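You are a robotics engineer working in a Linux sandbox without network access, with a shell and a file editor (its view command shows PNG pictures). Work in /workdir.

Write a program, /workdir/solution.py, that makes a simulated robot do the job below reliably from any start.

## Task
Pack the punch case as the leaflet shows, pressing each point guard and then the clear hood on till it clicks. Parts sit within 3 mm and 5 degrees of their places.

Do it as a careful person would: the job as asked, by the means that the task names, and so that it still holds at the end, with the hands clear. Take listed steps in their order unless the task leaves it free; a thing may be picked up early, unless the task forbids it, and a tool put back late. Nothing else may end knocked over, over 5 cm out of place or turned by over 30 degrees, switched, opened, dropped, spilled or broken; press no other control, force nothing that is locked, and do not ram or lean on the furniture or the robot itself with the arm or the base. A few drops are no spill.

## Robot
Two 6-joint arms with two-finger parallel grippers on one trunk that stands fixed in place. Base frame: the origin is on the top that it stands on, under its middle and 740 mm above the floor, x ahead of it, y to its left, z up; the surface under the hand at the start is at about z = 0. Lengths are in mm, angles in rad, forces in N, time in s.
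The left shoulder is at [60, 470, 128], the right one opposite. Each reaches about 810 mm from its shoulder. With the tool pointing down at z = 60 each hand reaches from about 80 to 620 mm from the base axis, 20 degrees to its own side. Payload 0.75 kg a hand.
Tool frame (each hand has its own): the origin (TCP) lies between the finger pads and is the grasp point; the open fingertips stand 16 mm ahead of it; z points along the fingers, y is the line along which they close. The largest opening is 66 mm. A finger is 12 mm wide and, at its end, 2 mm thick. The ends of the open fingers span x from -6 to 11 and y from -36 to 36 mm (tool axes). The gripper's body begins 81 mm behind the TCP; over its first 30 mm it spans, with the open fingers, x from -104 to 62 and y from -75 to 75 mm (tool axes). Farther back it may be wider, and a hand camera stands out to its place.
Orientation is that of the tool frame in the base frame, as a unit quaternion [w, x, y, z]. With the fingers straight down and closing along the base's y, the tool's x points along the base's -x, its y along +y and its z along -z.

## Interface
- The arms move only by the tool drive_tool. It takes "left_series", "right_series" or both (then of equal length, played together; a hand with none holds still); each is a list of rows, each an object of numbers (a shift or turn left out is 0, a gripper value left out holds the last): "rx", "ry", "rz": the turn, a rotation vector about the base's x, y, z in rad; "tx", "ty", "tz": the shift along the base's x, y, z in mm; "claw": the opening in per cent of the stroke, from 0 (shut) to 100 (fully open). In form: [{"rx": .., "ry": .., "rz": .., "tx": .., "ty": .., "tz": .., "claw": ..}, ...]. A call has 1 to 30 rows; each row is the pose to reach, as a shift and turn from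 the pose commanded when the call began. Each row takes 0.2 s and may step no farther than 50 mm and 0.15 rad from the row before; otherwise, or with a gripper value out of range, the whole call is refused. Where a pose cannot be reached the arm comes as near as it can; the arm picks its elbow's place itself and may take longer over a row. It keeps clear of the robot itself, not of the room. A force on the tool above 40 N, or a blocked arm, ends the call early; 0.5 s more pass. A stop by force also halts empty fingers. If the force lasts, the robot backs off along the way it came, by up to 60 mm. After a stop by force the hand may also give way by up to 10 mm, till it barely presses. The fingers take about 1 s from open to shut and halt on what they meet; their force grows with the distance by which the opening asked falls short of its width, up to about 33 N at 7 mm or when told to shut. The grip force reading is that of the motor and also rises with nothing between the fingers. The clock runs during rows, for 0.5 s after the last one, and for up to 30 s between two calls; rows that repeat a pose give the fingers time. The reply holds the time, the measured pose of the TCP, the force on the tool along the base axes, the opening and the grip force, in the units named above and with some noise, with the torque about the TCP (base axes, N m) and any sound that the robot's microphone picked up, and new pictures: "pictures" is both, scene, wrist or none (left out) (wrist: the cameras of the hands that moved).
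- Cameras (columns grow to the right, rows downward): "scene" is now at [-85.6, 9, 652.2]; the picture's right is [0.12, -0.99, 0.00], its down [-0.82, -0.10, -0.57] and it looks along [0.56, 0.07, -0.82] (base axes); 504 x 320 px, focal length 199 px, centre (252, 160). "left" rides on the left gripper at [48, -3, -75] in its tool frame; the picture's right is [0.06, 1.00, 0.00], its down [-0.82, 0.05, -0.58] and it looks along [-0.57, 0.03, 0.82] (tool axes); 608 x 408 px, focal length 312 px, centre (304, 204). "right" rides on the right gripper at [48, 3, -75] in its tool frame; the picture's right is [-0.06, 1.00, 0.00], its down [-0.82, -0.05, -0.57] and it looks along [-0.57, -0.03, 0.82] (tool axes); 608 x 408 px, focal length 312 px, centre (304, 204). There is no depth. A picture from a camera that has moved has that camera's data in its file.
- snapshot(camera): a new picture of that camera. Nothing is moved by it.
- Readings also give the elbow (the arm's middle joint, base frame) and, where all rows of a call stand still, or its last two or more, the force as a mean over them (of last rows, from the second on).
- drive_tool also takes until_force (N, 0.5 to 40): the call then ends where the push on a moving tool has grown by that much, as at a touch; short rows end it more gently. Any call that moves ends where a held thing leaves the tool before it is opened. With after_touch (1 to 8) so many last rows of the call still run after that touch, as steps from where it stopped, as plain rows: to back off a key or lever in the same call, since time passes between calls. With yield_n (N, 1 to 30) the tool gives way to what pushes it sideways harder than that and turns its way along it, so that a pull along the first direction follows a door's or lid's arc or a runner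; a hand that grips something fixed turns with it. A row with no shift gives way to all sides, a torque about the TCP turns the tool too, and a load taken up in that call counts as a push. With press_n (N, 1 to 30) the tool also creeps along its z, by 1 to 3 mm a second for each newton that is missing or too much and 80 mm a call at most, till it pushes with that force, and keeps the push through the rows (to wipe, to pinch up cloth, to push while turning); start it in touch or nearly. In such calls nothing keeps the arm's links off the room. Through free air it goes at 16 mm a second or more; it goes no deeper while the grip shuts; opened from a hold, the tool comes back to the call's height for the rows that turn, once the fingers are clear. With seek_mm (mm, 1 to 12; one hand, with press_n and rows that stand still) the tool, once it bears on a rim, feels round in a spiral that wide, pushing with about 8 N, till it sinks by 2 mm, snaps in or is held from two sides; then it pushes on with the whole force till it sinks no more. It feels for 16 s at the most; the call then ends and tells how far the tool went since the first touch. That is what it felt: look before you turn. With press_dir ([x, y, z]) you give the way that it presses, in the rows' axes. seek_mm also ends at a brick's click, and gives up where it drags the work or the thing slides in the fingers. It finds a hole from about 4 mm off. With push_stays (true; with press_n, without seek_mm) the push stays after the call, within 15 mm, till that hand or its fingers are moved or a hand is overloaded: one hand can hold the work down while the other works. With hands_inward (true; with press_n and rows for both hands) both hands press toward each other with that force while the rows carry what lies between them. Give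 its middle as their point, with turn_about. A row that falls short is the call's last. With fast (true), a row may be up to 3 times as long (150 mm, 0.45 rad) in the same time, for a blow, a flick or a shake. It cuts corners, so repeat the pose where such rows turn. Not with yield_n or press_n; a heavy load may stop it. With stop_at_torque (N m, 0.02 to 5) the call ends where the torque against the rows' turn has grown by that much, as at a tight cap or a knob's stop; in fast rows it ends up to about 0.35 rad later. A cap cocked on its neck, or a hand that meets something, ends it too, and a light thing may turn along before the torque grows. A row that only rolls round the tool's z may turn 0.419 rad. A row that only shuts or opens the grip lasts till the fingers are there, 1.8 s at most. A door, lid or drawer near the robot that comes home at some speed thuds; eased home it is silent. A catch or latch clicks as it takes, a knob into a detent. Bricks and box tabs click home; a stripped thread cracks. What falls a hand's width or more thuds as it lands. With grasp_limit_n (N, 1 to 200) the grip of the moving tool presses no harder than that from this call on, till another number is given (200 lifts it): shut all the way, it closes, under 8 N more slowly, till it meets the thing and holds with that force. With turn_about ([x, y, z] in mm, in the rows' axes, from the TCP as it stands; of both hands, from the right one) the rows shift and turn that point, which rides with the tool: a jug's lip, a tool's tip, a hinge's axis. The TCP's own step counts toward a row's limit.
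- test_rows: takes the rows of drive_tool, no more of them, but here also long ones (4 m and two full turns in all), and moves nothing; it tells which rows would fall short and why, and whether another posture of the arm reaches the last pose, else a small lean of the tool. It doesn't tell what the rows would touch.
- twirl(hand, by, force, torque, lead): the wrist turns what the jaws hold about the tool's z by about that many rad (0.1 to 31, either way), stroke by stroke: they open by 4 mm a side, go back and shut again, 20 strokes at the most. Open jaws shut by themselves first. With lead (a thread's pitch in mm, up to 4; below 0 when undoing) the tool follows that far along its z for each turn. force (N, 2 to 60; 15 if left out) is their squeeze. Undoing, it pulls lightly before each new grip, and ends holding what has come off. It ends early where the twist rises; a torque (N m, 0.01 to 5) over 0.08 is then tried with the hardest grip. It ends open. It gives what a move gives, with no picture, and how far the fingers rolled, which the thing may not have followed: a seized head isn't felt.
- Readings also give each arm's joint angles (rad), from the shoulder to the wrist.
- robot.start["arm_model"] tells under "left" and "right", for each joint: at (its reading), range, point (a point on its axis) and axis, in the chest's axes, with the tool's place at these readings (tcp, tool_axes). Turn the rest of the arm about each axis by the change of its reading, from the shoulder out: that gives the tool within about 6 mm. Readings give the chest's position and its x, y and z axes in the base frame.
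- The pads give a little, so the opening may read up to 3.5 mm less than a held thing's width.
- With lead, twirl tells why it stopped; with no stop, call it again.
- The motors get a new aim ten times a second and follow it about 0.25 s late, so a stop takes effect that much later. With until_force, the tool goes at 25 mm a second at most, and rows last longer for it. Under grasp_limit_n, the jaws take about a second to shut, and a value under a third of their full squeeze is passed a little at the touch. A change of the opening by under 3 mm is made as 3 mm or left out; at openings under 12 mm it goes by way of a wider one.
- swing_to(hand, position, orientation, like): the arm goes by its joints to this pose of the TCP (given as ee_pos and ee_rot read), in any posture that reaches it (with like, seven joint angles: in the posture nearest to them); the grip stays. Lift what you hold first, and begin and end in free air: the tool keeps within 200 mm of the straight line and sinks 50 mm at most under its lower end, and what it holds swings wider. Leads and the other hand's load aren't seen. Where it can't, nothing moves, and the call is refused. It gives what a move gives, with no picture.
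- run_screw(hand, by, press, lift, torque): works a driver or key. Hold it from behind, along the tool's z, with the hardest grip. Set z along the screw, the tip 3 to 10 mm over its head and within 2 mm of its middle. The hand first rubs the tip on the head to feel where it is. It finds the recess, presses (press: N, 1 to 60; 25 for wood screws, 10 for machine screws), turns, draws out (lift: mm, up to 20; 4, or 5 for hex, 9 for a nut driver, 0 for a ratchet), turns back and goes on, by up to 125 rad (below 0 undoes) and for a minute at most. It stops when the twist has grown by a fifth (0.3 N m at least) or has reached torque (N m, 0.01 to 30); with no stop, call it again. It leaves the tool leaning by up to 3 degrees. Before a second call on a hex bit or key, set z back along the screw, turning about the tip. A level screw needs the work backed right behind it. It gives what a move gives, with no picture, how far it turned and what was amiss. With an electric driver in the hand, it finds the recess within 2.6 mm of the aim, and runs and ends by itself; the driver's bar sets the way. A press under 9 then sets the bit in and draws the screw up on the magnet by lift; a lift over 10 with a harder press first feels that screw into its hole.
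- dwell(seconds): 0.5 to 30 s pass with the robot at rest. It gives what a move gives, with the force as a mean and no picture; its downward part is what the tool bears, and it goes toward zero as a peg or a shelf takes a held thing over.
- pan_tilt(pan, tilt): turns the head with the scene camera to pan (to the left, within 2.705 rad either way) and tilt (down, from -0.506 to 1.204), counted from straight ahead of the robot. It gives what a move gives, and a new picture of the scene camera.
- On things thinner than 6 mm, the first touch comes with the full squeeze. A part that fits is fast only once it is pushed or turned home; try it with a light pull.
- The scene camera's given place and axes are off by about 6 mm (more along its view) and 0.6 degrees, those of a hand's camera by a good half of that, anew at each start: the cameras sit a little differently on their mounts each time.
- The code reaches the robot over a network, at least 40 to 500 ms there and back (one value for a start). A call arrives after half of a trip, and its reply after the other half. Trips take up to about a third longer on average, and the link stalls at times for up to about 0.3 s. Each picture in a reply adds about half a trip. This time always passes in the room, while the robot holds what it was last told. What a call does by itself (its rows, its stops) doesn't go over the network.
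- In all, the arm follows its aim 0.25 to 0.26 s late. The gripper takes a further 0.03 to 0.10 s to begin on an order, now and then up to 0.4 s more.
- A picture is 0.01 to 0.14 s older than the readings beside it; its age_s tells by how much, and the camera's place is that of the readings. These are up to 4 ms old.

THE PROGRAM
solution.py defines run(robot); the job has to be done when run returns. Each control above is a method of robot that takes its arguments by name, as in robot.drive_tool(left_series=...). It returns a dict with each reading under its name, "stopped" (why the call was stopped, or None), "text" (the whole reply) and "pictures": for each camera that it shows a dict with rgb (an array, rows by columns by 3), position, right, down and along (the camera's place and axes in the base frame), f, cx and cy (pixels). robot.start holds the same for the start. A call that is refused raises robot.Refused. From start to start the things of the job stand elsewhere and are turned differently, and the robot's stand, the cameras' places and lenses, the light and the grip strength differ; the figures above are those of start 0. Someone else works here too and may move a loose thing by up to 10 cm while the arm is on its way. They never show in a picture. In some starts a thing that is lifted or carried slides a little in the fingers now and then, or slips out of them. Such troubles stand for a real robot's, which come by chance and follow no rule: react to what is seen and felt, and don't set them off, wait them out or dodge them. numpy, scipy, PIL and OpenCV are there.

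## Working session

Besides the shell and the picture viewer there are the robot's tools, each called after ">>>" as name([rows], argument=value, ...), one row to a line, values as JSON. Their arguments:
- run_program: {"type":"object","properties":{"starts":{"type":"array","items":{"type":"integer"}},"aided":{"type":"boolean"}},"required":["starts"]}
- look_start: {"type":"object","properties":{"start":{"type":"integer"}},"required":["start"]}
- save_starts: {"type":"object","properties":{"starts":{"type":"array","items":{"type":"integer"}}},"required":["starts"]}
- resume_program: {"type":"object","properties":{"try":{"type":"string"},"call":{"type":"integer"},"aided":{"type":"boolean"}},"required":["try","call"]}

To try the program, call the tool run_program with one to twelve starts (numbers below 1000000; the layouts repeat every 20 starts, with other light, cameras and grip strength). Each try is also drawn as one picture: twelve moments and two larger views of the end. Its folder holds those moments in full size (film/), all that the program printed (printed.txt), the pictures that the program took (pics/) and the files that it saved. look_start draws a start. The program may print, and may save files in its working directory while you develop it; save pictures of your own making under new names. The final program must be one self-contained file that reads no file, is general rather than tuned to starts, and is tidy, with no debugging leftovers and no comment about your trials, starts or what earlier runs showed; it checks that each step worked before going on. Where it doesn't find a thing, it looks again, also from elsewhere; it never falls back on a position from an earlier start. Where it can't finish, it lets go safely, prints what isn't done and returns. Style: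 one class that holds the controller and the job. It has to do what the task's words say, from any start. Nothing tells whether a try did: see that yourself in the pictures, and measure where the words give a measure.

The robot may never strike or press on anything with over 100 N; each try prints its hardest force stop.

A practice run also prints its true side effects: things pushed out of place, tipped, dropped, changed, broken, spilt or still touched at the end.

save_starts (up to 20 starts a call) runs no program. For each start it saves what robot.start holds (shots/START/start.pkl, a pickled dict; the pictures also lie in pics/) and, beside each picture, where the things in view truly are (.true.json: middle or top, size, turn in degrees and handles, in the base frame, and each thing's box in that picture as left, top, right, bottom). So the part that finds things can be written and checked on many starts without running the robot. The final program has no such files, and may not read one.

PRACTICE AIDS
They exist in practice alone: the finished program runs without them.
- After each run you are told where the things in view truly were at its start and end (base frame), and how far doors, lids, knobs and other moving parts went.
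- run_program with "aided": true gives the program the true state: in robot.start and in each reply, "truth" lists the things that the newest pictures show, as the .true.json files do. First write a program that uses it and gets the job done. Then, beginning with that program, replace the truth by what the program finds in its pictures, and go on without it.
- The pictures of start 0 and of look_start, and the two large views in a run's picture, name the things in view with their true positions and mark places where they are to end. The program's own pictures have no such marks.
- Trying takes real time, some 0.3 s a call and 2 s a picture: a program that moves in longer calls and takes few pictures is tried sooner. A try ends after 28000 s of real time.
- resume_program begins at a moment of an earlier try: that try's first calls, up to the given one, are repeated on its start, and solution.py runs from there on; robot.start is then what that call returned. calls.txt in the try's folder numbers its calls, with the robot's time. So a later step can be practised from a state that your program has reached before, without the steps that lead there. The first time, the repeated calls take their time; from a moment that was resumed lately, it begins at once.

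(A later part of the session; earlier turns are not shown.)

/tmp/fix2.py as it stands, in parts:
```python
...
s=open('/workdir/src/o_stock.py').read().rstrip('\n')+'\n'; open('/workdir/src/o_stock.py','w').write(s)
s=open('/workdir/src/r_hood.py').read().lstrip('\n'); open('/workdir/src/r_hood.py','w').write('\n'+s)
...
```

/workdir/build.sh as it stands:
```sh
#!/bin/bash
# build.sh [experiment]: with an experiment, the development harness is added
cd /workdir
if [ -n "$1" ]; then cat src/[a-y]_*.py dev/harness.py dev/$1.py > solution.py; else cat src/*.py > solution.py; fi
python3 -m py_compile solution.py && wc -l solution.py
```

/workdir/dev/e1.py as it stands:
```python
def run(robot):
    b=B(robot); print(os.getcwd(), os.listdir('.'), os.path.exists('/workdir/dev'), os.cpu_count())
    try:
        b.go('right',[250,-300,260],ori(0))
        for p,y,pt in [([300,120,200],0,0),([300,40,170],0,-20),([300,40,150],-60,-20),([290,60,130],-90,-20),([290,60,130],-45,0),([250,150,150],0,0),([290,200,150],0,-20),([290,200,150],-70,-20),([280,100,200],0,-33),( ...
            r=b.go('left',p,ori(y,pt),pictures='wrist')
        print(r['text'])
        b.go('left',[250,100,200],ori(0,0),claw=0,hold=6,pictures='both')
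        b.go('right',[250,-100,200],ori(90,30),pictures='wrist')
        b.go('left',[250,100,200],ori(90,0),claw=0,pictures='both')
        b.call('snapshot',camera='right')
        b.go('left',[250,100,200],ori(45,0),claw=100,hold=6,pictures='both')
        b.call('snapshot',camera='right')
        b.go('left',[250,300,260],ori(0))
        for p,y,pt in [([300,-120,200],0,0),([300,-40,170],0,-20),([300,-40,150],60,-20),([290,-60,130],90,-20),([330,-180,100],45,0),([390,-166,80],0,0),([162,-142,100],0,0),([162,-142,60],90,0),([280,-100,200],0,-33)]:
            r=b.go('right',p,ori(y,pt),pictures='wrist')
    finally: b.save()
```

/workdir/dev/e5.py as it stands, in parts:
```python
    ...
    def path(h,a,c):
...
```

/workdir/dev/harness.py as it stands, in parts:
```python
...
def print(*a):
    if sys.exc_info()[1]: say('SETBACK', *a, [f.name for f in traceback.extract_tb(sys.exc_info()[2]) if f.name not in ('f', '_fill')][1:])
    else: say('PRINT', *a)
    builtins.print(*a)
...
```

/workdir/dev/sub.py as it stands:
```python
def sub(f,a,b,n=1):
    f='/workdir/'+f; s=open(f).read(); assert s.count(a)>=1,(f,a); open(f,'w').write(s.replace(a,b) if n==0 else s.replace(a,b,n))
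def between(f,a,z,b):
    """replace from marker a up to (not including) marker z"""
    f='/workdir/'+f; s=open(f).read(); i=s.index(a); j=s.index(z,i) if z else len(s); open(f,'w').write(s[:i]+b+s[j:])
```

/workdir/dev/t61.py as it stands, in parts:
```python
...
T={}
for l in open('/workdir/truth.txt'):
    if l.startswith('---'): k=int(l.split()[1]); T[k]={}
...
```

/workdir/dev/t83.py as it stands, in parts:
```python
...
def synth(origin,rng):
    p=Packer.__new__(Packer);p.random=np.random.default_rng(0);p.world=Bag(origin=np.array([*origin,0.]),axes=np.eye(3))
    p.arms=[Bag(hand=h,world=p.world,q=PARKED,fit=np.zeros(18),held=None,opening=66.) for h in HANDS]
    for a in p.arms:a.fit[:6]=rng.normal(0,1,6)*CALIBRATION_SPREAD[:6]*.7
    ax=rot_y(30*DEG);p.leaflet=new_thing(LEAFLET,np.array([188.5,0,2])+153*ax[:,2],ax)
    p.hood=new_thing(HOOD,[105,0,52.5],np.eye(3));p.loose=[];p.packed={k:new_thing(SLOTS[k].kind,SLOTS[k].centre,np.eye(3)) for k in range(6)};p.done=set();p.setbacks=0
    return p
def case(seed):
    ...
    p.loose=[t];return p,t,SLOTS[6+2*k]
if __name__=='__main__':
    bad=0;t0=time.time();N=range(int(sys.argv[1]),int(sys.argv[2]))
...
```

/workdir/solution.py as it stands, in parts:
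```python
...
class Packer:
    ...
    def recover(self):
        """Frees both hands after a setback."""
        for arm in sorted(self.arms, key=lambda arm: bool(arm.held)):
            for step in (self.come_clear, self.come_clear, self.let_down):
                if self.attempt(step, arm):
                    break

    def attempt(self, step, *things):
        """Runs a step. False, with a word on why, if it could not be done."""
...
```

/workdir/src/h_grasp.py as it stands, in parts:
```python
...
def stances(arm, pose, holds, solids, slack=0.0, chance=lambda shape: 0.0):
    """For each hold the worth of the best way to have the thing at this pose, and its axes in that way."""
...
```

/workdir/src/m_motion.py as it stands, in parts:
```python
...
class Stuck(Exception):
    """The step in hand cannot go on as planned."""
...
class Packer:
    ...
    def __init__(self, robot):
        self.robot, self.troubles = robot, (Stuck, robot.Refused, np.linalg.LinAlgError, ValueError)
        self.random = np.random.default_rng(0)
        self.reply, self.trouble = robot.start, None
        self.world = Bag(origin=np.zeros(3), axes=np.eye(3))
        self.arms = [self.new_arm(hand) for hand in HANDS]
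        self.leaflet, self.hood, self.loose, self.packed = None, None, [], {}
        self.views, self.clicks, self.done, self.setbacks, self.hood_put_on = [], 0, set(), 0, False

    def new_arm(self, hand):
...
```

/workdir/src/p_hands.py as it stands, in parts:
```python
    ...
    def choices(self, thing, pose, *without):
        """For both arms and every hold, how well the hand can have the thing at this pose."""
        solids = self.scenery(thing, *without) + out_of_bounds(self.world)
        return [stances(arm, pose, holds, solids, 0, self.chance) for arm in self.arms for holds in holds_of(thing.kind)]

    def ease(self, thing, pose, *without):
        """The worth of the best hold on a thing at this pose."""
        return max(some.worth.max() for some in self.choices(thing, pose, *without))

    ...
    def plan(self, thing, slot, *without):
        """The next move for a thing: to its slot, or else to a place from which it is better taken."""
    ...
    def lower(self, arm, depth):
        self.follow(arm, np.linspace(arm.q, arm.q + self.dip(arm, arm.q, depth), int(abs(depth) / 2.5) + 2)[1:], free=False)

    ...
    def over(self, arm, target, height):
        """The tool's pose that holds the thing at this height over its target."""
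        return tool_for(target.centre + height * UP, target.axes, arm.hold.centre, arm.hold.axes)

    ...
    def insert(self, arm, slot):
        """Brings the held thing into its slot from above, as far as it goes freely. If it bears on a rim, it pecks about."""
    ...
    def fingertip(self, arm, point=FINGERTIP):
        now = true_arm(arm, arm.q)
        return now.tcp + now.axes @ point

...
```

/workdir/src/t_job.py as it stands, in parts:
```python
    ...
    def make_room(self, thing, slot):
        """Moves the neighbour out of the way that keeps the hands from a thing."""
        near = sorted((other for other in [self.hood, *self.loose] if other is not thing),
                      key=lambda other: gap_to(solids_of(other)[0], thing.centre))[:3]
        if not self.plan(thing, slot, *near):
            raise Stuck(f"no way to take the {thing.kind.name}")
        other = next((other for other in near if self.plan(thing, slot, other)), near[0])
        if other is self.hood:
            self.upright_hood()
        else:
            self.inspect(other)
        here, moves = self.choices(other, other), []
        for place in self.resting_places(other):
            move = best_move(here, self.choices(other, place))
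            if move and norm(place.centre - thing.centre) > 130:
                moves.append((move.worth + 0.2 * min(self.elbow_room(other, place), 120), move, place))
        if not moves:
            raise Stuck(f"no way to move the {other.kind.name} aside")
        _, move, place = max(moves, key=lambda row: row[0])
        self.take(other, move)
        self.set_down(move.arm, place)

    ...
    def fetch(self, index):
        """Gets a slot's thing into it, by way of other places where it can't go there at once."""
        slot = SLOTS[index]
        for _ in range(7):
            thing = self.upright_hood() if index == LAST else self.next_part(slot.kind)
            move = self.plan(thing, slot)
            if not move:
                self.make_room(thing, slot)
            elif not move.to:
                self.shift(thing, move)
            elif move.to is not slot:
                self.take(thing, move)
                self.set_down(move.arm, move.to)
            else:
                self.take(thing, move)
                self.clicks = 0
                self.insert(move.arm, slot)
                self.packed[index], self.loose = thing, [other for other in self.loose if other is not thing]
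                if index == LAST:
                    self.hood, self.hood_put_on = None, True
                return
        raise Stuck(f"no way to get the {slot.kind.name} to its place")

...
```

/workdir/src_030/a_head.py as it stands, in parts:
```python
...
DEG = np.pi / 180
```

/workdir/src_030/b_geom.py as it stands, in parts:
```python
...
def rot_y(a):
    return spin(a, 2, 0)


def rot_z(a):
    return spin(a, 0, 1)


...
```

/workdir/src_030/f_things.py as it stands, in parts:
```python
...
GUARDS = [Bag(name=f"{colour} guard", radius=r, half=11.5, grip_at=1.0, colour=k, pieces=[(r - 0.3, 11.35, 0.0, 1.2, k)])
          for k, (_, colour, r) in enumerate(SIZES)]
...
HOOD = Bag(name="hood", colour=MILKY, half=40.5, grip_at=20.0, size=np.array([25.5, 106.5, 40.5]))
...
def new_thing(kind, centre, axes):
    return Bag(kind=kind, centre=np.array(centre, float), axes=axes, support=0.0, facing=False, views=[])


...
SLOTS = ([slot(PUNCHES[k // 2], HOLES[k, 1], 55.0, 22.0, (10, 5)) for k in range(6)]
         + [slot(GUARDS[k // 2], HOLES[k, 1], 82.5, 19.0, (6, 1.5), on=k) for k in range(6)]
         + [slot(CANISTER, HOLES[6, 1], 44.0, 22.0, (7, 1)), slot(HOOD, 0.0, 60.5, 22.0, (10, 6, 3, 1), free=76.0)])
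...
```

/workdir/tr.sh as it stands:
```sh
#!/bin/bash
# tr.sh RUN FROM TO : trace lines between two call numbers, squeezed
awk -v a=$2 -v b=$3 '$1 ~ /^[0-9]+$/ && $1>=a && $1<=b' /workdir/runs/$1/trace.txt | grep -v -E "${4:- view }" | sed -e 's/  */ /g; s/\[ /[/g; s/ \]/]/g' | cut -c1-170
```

```bash
cd /workdir && cat > /tmp/e2.py <<'E'
import sys; sys.path.insert(0,'/workdir/dev')
from sub import *
sub('src/p_hands.py',"stances(arm, pose, holds, solids, 0, self.chance)","stances(arm, pose, holds, solids, self.slack, self.chance)")
sub('src/m_motion.py','''        self.views, self.clicks, self.done, self.setbacks, self.hood_put_on = [], 0, set(), 0, False
''','''        self.views, self.done, self.hood_put_on = [], set(), False
        self.clicks, self.setbacks, self.slack = 0, 0, 0
''')
sub('src/t_job.py','''        """Moves the neighbour out of the way that keeps the hands from a thing."""''','''        """Moves the neighbour aside that keeps the hands from a thing; if none is to blame, allows a closer shave."""''')
sub('src/t_job.py','''        if not self.plan(thing, slot, *near):
            raise Stuck(f"no way to take the {thing.kind.name}")
''','''        if not self.plan(thing, slot, *near):
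            self.slack = min(self.slack + 1.25, 2.5)
            return
''')
sub('src/t_job.py','''        slot = SLOTS[index]
        for _ in range(7):''','''        slot, self.slack = SLOTS[index], 0
        for _ in range(7):''')
sub('dev/t83.py',"p.setbacks=0","p.setbacks=p.slack=0")
sub('dev/t72.py',"p.setbacks=0","p.setbacks=p.slack=0")
E
python3 /tmp/e2.py && cat > dev/t88.py <<'E'
from t83 import *
for seed in (152,238):
  for sl in (1.25,2.5):
    p,t,slot=case(seed);p.slack=sl;m=p.plan(t,slot);m2=m or p.plan(t,slot,p.hood);print(seed,sl,bool(m),m2 and (bool(m2.to),m2.worth))
E
cd dev; python3 t88.py; cat > t89.py <<'E'
# plans for the true layouts, nominal calibration
from t83 import *
import re
txt=open('/workdir/truth.txt').read().split('--- ')[1:]
def layout(k,seed=0):
    rows=[]
    for l in txt[k].split('\n')[1:]:
        m=re.match(r'\s*(.*?)\s*\[(.*?)\] \[.*?\] yaw (\S+) tilt (\S+)',l)
        if m: rows.append((m[1],np.array(eval(m[2])),float(m[3]),float(m[4])))
    o=[r[1] for r in rows if 'foot' in r[0]][0]*[1,1,0];p=synth(o[:2],np.random.default_rng(seed));parts=[]
    for n,c,yaw,tilt in rows:
        c=c-o
        if 'hood' in n: p.hood=new_thing(HOOD,c,rot_z((yaw+90)*DEG)@rot_y(tilt*DEG));p.hood.yaw=yaw
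        if 'guard' in n: parts.append(new_thing(GUARDS[['red','yel','gre'].index(n[:3])],c,rot_z((yaw+90)*DEG)@rot_y(tilt*DEG)))
    p.loose=parts;return p
if __name__=='__main__':
  for k in range(20):
    for seed in range(3):
        p=layout(k,seed);out=[]
        for t in sorted(p.loose,key=lambda t:t.kind.colour):
            if t.centre[2]<12 or p.ease(t,t)<5:
                slot=SLOTS[6+2*t.kind.colour];m=p.plan(t,slot)
                out.append('%s(%d,%d) %s'%(t.kind.name[0],*t.centre[:2],m and ('D' if m.to is slot else 'V' if m.to else 'S')+'%.0f'%m.worth))
            p.loose=[o for o in p.loose if o is not t]
        print(k,*out,flush=True)
E
timeout 570 python3 t89.py
```

```text
152 1.25 False (False, np.float64(4.183167512373996))
152 2.5 False (True, np.float64(8.911822091605401))
238 1.25 True (False, np.float64(-0.7989747709510546))
238 2.5 True (False, np.float64(11.288404020698028))
0 r(-136,-48) D18 y(-128,-152) V15
0 r(-136,-48) D18 y(-128,-152) V15
0 r(-136,-48) D18 y(-128,-152) V15
1 r(-97,-352) V-46
1 r(-97,-352) V-46
1 r(-97,-352) V-46
2 r(-38,-307) S31
2 r(-38,-307) S31
2 r(-38,-307) S31
3 y(-82,-299) S4 y(168,24) None g(122,-307) D20
3 y(-82,-299) S4 y(168,24) None g(122,-307) D20
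3 y(-82,-299) S3 y(168,24) None g(122,-307) D19
4 r(-138,-126) V14
4 r(-138,-126) V14
4 r(-138,-126) V14
5 y(-136,-49) V15 g(47,-308) D25
5 y(-136,-49) V15 g(47,-308) D25
5 y(-136,-49) V15 g(47,-308) D25
6 y(-133,-90) V13
6 y(-133,-90) V13
6 y(-133,-90) V13
7 r(-135,44) D15 y(179,-123) V10
7 r(-135,44) D15 y(179,-123) V10
7 r(-135,44) D15 y(179,-123) V10
8 r(-128,-153) D15 y(56,-59) S19
8 r(-128,-153) D15 y(56,-59) S19
8 r(-128,-153) D15 y(56,-59) S19
9 y(180,-135) V3
9 y(180,-135) V3
9 y(180,-135) V3
10 y(-131,-186) V16 y(56,-14) S19
10 y(-131,-186) V16 y(56,-14) S19
10 y(-131,-186) V16 y(56,-14) S19
11 r(-133,-277) V14 g(166,-292) D26
11 r(-133,-277) V14 g(166,-292) D26
11 r(-133,-277) V14 g(166,-292) D26
12 r(-151,-234) V18 r(-129,-164) V-44 y(-135,-75) V13
12 r(-151,-234) V18 r(-129,-164) V-44 y(-135,-75) V13
12 r(-151,-234) V18 r(-129,-164) V-44 y(-135,-75) V13
13 r(-130,99) V14
13 r(-130,99) V14
13 r(-130,99) V14
14 r(-137,-263) D15
14 r(-137,-263) D14
14 r(-137,-263) D14
15
15
15
16 r(-143,-63) D24 y(-126,55) S30
16 r(-143,-63) D24 y(-126,55) S30
16 r(-143,-63) D24 y(-126,55) S30
17
17
17
18 y(166,-38) None
18 y(166,-38) None
18 y(166,-38) None
19 y(-143,-269) D26
19 y(-143,-269) D26
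19 y(-143,-269) D26
```

```bash
cd /workdir && grep -E "inspected (yel|red)|MOVE (yel|red|hood)|SETBACK|hood \[|=== " runs/030_start23/trace.txt | cut -c1-150 | sed -n '7,60p'; grep -E "inspected red|MOVE red" runs/030_start21/trace.txt runs/030_start32/trace.txt | cut -c1-180
```

```text
184 === slot 5
210 === slot 6
212 inspected red guard [-78.41 -48.33  19.07] [-0.05  1.   -0.  ] 0.89 [ 0.92 -0.02] [1.77 2.72]
212 MOVE red guard left w16 lean -78 wd 14 direct
253 === slot 7
254 inspected red guard [-55.38 -88.22  19.1 ] [ 0.83 -0.56  0.  ] 0.92 [0.   0.83] [0.   4.11]
254 MOVE red guard right w15 lean 90 wd 14 ('via', array([ -70., -180.,   19.]), array([-0.71,  0.71,  0.  ]))
276 inspected red guard [ -70.01 -181.16   18.93] [-0.71  0.71 -0.  ] 0.85 [ 0.92 -0.03] [2.4  2.76]
276 MOVE red guard left w23 lean -66 wd 14 direct
316 === slot 8
319 inspected yellow guard [ -81.64 -298.62    8.92] [-1.    0.01 -0.  ] 0.87 [ 0.94 -0.1 ] [2.14 3.37]
319 MOVE yellow guard right w16 lean 180 wd 23 ('via', array([ -70. , -180. ,   20.5]), array([-0.71,  0.71,  0.  ]))
341 inspected yellow guard [ -71.91 -182.95   20.55] [-0.71  0.7  -0.  ] 0.89 [ 0.82 -0.02] [5.55 8.  ]
341 MOVE yellow guard right w26 lean -41 wd 17 direct
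381 === slot 9
381 SETBACK setback: no yellow guard is to be seen ['advance', 'fill', 'next_part']
405 stock hood [105.  -0.  52.] [0. 0. 1.] 0.97
405 === slot 9
410 inspected yellow guard [167.94  23.45   8.6 ] [ 0.92  0.39 -0.  ] 0.82 [0. 0.] [0. 0.]
410 MOVE yellow guard None
410 MOVE yellow guard left w17 lean 90 wd 17 ('via', array([-140. ,    0. ,    8.5]), array([-0.71,  0.71,  0.  ]))
416 hood [104.88   0.1   51.83] [0. 0. 1.] yaw 0.1 sup 1.04
445 inspected yellow guard [167.76  23.53   8.2 ] [ 0.92  0.4  -0.  ] 0.75 [0.99 0.  ] [1.32 0.  ]
445 MOVE yellow guard left w18 lean -114 wd 17 ('via', array([110. , -20. ,  20.5]), array([-0., -1.,  0.]))
472 inspected yellow guard [108.93 -18.54  20.54] [ 0.01 -1.    0.  ] 0.89 [-0.1   0.68] [7.13 5.37]
472 MOVE yellow guard right w28 lean 33 wd 17 direct
514 === slot 10
564 === slot 11
605 === slot 12
635 === slot 13
639 hood [-210.08  150.26   39.18] [-0. -0.  1.] yaw 45.0 sup 0.83
639 MOVE hood left w36 lean 0 wd 51 direct
runs/030_start21/trace.txt:192 inspected red guard [-61.09 128.52  19.25] [0.96 0.26 0.  ] 0.86 [1.11 0.  ] [2.05 0.  ]
runs/030_start21/trace.txt:192 MOVE red guard left w18 lean -90 wd 14 direct
runs/030_start21/trace.txt:228 inspected red guard [ -96.82 -351.88    6.97] [-0.98  0.2  -0.  ] 0.95 [1.14 0.  ] [3.28 0.  ]
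runs/030_start21/trace.txt:228 MOVE red guard right w11 lean 180 wd 23 ('via', array([ 100., -220.,   19.]), array([-1.,  0.,  0.]))
runs/030_start21/trace.txt:252 inspected red guard [ 100.11 -224.31   19.09] [-1. -0. -0.] 0.89 [ 1.09 -0.07] [2.07 2.84]
runs/030_start21/trace.txt:252 MOVE red guard right w20 lean 57 wd 14 direct
runs/030_start32/trace.txt:322 inspected red guard [-150.55 -233.71    6.79] [-0.51 -0.86  0.  ] 0.90 [0.   0.57] [0.   1.55]
runs/030_start32/trace.txt:322 MOVE red guard right w7 lean 180 wd 23 ('via', array([ -70., -240.,   19.]), array([0.71, 0.71, 0.  ]))
runs/030_start32/trace.txt:349 inspected red guard [ -72.85 -240.78   19.16] [ 0.7   0.71 -0.  ] 0.91 [ 0.06 -0.05] [0.74 5.14]
runs/030_start32/trace.txt:349 MOVE red guard right w15 lean -57 wd 14 direct
runs/030_start32/trace.txt:387 inspected red guard [-129.14 -164.13    6.59] [-0.01  1.   -0.  ] 0.85 [1.08 0.  ] [2.29 0.  ]
runs/030_start32/trace.txt:387 MOVE red guard right w12 lean -90 wd 14 ('via', array([ -80., -230.,   19.]), array([1., 0., 0.]))
runs/030_start32/trace.txt:410 inspected red guard [ -80.65 -229.59   19.01] [ 1. -0.  0.] 0.80 [-0.08  0.53] [2.61 0.74]
runs/030_start32/trace.txt:410 MOVE red guard right w19 lean 57 wd 14 direct
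```

```bash
cd /workdir && cat > dev/x_one.py <<'E'
def experiment(p):
    p.packed = {k: new_thing(s.kind, s.centre, s.axes) for k, s in enumerate(SLOTS[:7])}; p.done = set(range(7))
    while 7 not in p.done and p.setbacks < 3:
        p.setbacks = 0 if p.attempt(p.advance) else p.setbacks + 1
        if p.setbacks: p.recover()
E
./build.sh x_one && python3 -c "import ast;ast.parse(open('solution.py').read())"
```

```text
2512 solution.py
```

>>> resume_program(try="030_start22", call=240)

```text
start 22: the program ran to its end; ended at 1352 s after 120 calls; force stops 0; side effects: none; picture: runs/031_start22/film.png
truly, at the start (base frame, mm): small order punch middle [264.0, 167.0, 48.0], turned -90.0 degrees; small order punch middle [316.0, 215.0, 48.0], turned -90.0 degrees; medium order punch middle [264.0, 263.0, 48.0], turned -90.0 degrees; medium order punch middle [316.0, 167.0, 48.0], turned -90.0 degrees; large order punch middle [406.0, 221.0, 47.0], turned 109.0 degrees; large order punch middle [375.0, 285.0, 47.0], turned -121.0 degrees; silica gel canister middle [429.0, -177.0, 36.0], turned 142.0 degrees; red point guard middle [252.0, -297.0, 7.0], turned -55.0 degrees; red point guard middle [195.0, -177.0, 19.0], turned -167.0 degrees; yellow point guard middle [207.0, 73.0, 20.0], turned -78.0 degrees; yellow point guard middle [357.0, -201.0, 20.0], turned 136.0 degrees; green point guard middle [362.0, -255.0, 24.0], turned -56.0 degrees; green point guard middle [344.0, -61.0, 24.0], turned -105.0 degrees; clear case hood middle [395.0, 10.0, 53.0], turned -90.0 degrees; case foot middle [290.0, 10.0, 27.0], turned -90.0 degrees; punch case board middle [310.0, 10.0, 11.0], turned -90.0 degrees
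truly, at the end (base frame, mm): small order punch middle [290.0, 69.0, 55.0], turned -117.0 degrees; small order punch middle [290.0, 98.0, 55.0], turned -78.0 degrees; medium order punch middle [290.0, 11.0, 55.0], turned -112.0 degrees; medium order punch middle [290.0, 39.0, 55.0], turned -104.0 degrees; large order punch middle [290.0, -48.0, 55.0], turned 69.0 degrees; large order punch middle [290.0, -19.0, 55.0], turned -164.0 degrees; silica gel canister middle [429.0, -177.0, 36.0], turned 142.0 degrees; red point guard middle [290.0, 69.0, 83.0], turned 32.0 degrees; red point guard middle [290.0, 98.0, 83.0], turned -158.0 degrees; yellow point guard middle [205.0, 73.0, 20.0], turned -148.0 degrees; yellow point guard middle [356.0, -202.0, 20.0], turned -154.0 degrees; green point guard middle [362.0, -255.0, 24.0], turned -56.0 degrees; clear case hood middle [395.0, 10.0, 53.0], turned -90.0 degrees; case foot middle [290.0, 10.0, 27.0], turned -90.0 degrees; punch case board middle [310.0, 10.0, 11.0], turned -90.0 degrees; punch case leaflet middle [567.0, 96.0, 133.0], turned -88.0 degrees
```

```bash
cd /workdir; ./tr.sh 031_start22 30 200 ' view |IN [0-9] |IN 1[012]|hold|tip' | head -70
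```

```text
33 stock leaflet [258. 85. 136.] [0.5 0. 0.9] 0.91
33 stock hood [105. 0. 52.] [0. -0. 1.] 0.86
33 stock yellow guard [-85. 62. 21.] [-0.5 0.9 -0.] 0.94
33 stock red guard [-38. -307. 7.] [0.8 0.6 0.] 0.95
33 stock yellow guard [66. -212. 21.] [-0.4 0.9 -0.] 0.95
33 stock canister [139. -187. 36.] [-0. 0. 1.] 0.89
33 stock green guard [72. -265. 24.] [0. 0. 1.] 0.89
33 stock green guard [54. -71. 23.] [0. -0. 1.] 0.78
33 === slot 7
36 inspected red guard [-37.91 -306.62 6.86] [-0.81 -0.58 -0.] 0.92 [-0.06 0.78] [2.38 0.86]
36 MOVE red guard right w31 lean -78 wd 27 ('shift', array([-0. , -35. , 0.14]))
40 settle 0.13 [-0. -0.2 0.31]
42 settle 1.06 [0.36 -0.76 -0.55]
43 grip 0 -> 24.2 32.7
44 grip 0 -> 24.2 33.0
48 lower 1.8 foot [-30.37 -335.12 6.69] tilt 89.4 F [4.6, 3.6, -1.9]
50 grip 37.92582403567252 -> 38.2 0.1
54 inspected red guard [-40.19 -341.82 6.8] [-0.81 -0.59 -0.] 0.84 [-0.09 0.95] [1.13 1.61]
54 MOVE red guard right w16 lean 90 wd 14 ('via', array([-170., -120., 7.]), array([0.71, 0.71, 0.]))
56 settle 0.24 [0.01 0.36 -0.19]
61 settle 0.30 [0.17 0.15 -0.21]
62 grip 0 -> 12.5 33.0
63 grip 0 -> 12.5 33.6
75 settle 0.57 [0.78 0.83 0.3]
76 lower 6.2 foot [-179.07 -129.43 9.2] tilt 90.7 F [-0.6, -7.6, 0.1]
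78 grip 25.0 -> 24.6 0.0
83 inspected red guard [-172.81 -122.67 6.88] [0.7 0.71 -0.] 0.84 [1.27 -0.03] [3.77 3.25]
83 MOVE red guard left w24 lean -66 wd 14 direct
87 settle 0.53 [-0.5 0.62 -0.72]
89 settle 0.56 [0.27 -0.11 -0.39]
90 grip 0 -> 12.9 32.7
91 grip 0 -> 12.9 33.1
98 settle 0.63 [-0.21 -0.08 0.16]
99 lower 10.8 foot [-0.44 58.28 82.16] tilt 1.6 F [-0.1, 0.9, -2.7]
101 sunk [0.58 -0.13 1.33] tilt 0.3 [2.0, 1.2, -4.7]
103 grip 25.0 -> 24.6 0.1
111 settle 0.76 [0.12 0.59 0.07]
112 touch [0.36 57.79 95.01] 1 [0.69 56.78 96.65]
115 TEXT heard: snap
119 real 260 cpu 72
```

```bash
cd /workdir && ./build.sh x_late
```

```text
2515 solution.py
```

>>> resume_program(try="030_start27", call=633)

```text
start 27: the program ran to its end; ended at 2996 s after 221 calls; force stops 0; side effects: none; picture: runs/032_start27/film.png
truly, at the start (base frame, mm): small order punch middle [264.0, 167.0, 48.0], turned -90.0 degrees; small order punch middle [316.0, 215.0, 48.0], turned -90.0 degrees; medium order punch middle [264.0, 263.0, 48.0], turned -90.0 degrees; medium order punch middle [316.0, 167.0, 48.0], turned -90.0 degrees; large order punch middle [352.0, 213.0, 47.0], turned 127.0 degrees; large order punch middle [317.0, 346.0, 10.0], turned -179.0 degrees; silica gel canister middle [424.0, -63.0, 36.0], turned -109.0 degrees; red point guard middle [155.0, 54.0, 7.0], turned -165.0 degrees; red point guard middle [186.0, -258.0, 19.0], turned 120.0 degrees; yellow point guard middle [237.0, -183.0, 20.0], turned -150.0 degrees; yellow point guard middle [469.0, -113.0, 8.0], turned 8.0 degrees; green point guard middle [300.0, -250.0, 24.0], turned -90.0 degrees; green point guard middle [355.0, -52.0, 24.0], turned 43.0 degrees;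 clear case hood middle [423.0, 128.0, 38.0], turned -98.0 degrees; case foot middle [290.0, 10.0, 27.0], turned -90.0 degrees; punch case board middle [310.0, 10.0, 11.0], turned -90.0 degrees
truly, at the end (base frame, mm): small order punch middle [290.0, 98.0, 55.0], turned -118.0 degrees; small order punch middle [290.0, 69.0, 55.0], turned -129.0 degrees; medium order punch middle [290.0, 11.0, 55.0], turned -111.0 degrees; medium order punch middle [290.0, 40.0, 55.0], turned -97.0 degrees; large order punch middle [290.0, -18.0, 55.0], turned 97.0 degrees; large order punch middle [290.0, -47.0, 55.0], turned -19.0 degrees; silica gel canister middle [290.0, -77.0, 44.0], turned -93.0 degrees; red point guard middle [290.0, 98.0, 83.0], turned 148.0 degrees; red point guard middle [290.0, 69.0, 83.0], turned 94.0 degrees; yellow point guard middle [290.0, 40.0, 83.0], turned -44.0 degrees; yellow point guard middle [290.0, 11.0, 83.0], turned 179.0 degrees; green point guard middle [290.0, -18.0, 83.0], turned -91.0 degrees; green point guard middle [290.0, -47.0, 83.0], turned 83.0 degrees; clear case hood middle [290.0, 11.0, 60.0], turned -90.0 degrees; cloth middle [226.0, -670.0, 21.0], its own corners [[136.0, -755.0, 10.0], [136.0, -649.0, 7.0], [304.0, -665.0, 1.0], [238.0, -773.0, 6.0]], 23% lying open
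the case is packed
```

```bash
cd /workdir; ./tr.sh 032_start27 28 300 ' view |IN [0-9] |IN 1[012]|hold|tip|settle|both \(9.5, 9.5|both \(0' | head -70
```

```text
31 stock leaflet [267. -0. 136.] [0.5 -0. 0.9] 0.88
31 stock hood [134. 118. 36.] [1. -0.1 -0.] 0.88
31 === slot 13
35 hood [133.47 117.51 36.16] [0.99 -0.13 -0.] yaw -7.7 sup 0.97
40 side vote 48.0
40 closed True 48.0
44 still hood True 2 0.64/69
57 both (9.5, 0) [116. 0. 51.13 0. 1. -0.] [116.56 107.84 51.08] [118. -106.48 52.19] gap 214.3 [3.4, -1.7, 1.6] [5.2, 4.2, 1.9]
68 hood [108.55 1.11 36.2] [1. 0. -0.] yaw 0.0 sup 1.10
73 still hood True 2 0.79/123
87 both (9.5, 0) [116. 0. 84.36 0. 1. -0.5] [117.46 107.48 84.23] [118.83 -107.33 85.16] gap 214.8 [7.2, -5.6, 2.4] [3.1, -1.6, 3.3]
100 hood [115.68 0.39 51.9] [-0. 0. 1.] yaw -0.1 sup 1.08
106 touch [115.68 0.39 92.4] 8 [114.65 1.98 84.06]
107 closed False False
109 still hood True 2 0.71/108
121 both (9.5, 0) [100.21 0.41 50.7 -0. 1. 0.5] [102.52 108.61 51.15] [101.76 -107.1 52.47] gap 215.7 [3.2, 0.5, 1.0] [-10.4, -8.4, -2.7]
132 hood [113.15 0.9 36.17] [-1. 0.01 -0.] yaw -0.3 sup 1.15
135 still hood True 2 0.61/135
147 both (9.5, 0) [100. 0. 80.83 0. 1. 0.5] [100.64 107.82 80.77] [100.5 -107.66 80.85] gap 215.5 [10.0, -3.9, 0.0] [7.7, 2.8, -0.5]
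158 hood [103.8 0.23 51.57] [-0. -0. 1.] yaw -0.1 sup 1.25
163 touch [103.8 0.23 92.07] 8 [105.25 -1.06 94.56]
164 closed True False
164 MOVE hood left w34 lean -24 wd 51 direct
165 still hood True 1 0.72/35
170 grip 0 -> 50.8 29.9
171 grip 0 -> 50.8 29.4
181 lower 11.1 foot [0.35 1.41 35.16] tilt 0.8 F [2.6, -3.6, -2.3]
185 sunk [0.04 1.25 1.62] tilt 0.0 [4.2, -6.8, -1.4]
187 grip 62.0 -> 61.9 0.1
195 touch [0. 40. 115.] -3 [-0.78 39.89 120.16]
197 descended [-1.45 40.59 114.49] [0.8, -0.4, 0.3]
199 levelled
201 IN 13 True [0.12 0.52 -1.75] tilt 0.3 sup 0.67/134
208 touch [0.09 0.71 102.] 1 [-0.1 0.05 101.75]
212 TEXT heard: snap
217 IN 13 True [-0.51 0.01 -2.65] tilt 1.2 sup 0.62/137
220 PRINT the case is packed
220 real 329 cpu 67
```

```bash
cd /workdir && cat > /tmp/e3.py <<'E'
import sys; sys.path.insert(0,'/workdir/dev')
from sub import *
between('src/p_hands.py','''        for _ in range(int(depth / 4.5)):''','''    def over(''','''        heights = [self.fingertip(arm)[2]]
        while heights[0] - heights[-1] < depth - 2 and (len(heights) < 3 or heights[-3] - heights[-1] > 3.5):
            self.lower(arm, 5)
            heights.append(self.fingertip(arm)[2])

''')
E
python3 /tmp/e3.py && ./build.sh x_all && python3 -c "import ast;ast.parse(open('solution.py').read())"
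```

```text
2508 solution.py
```

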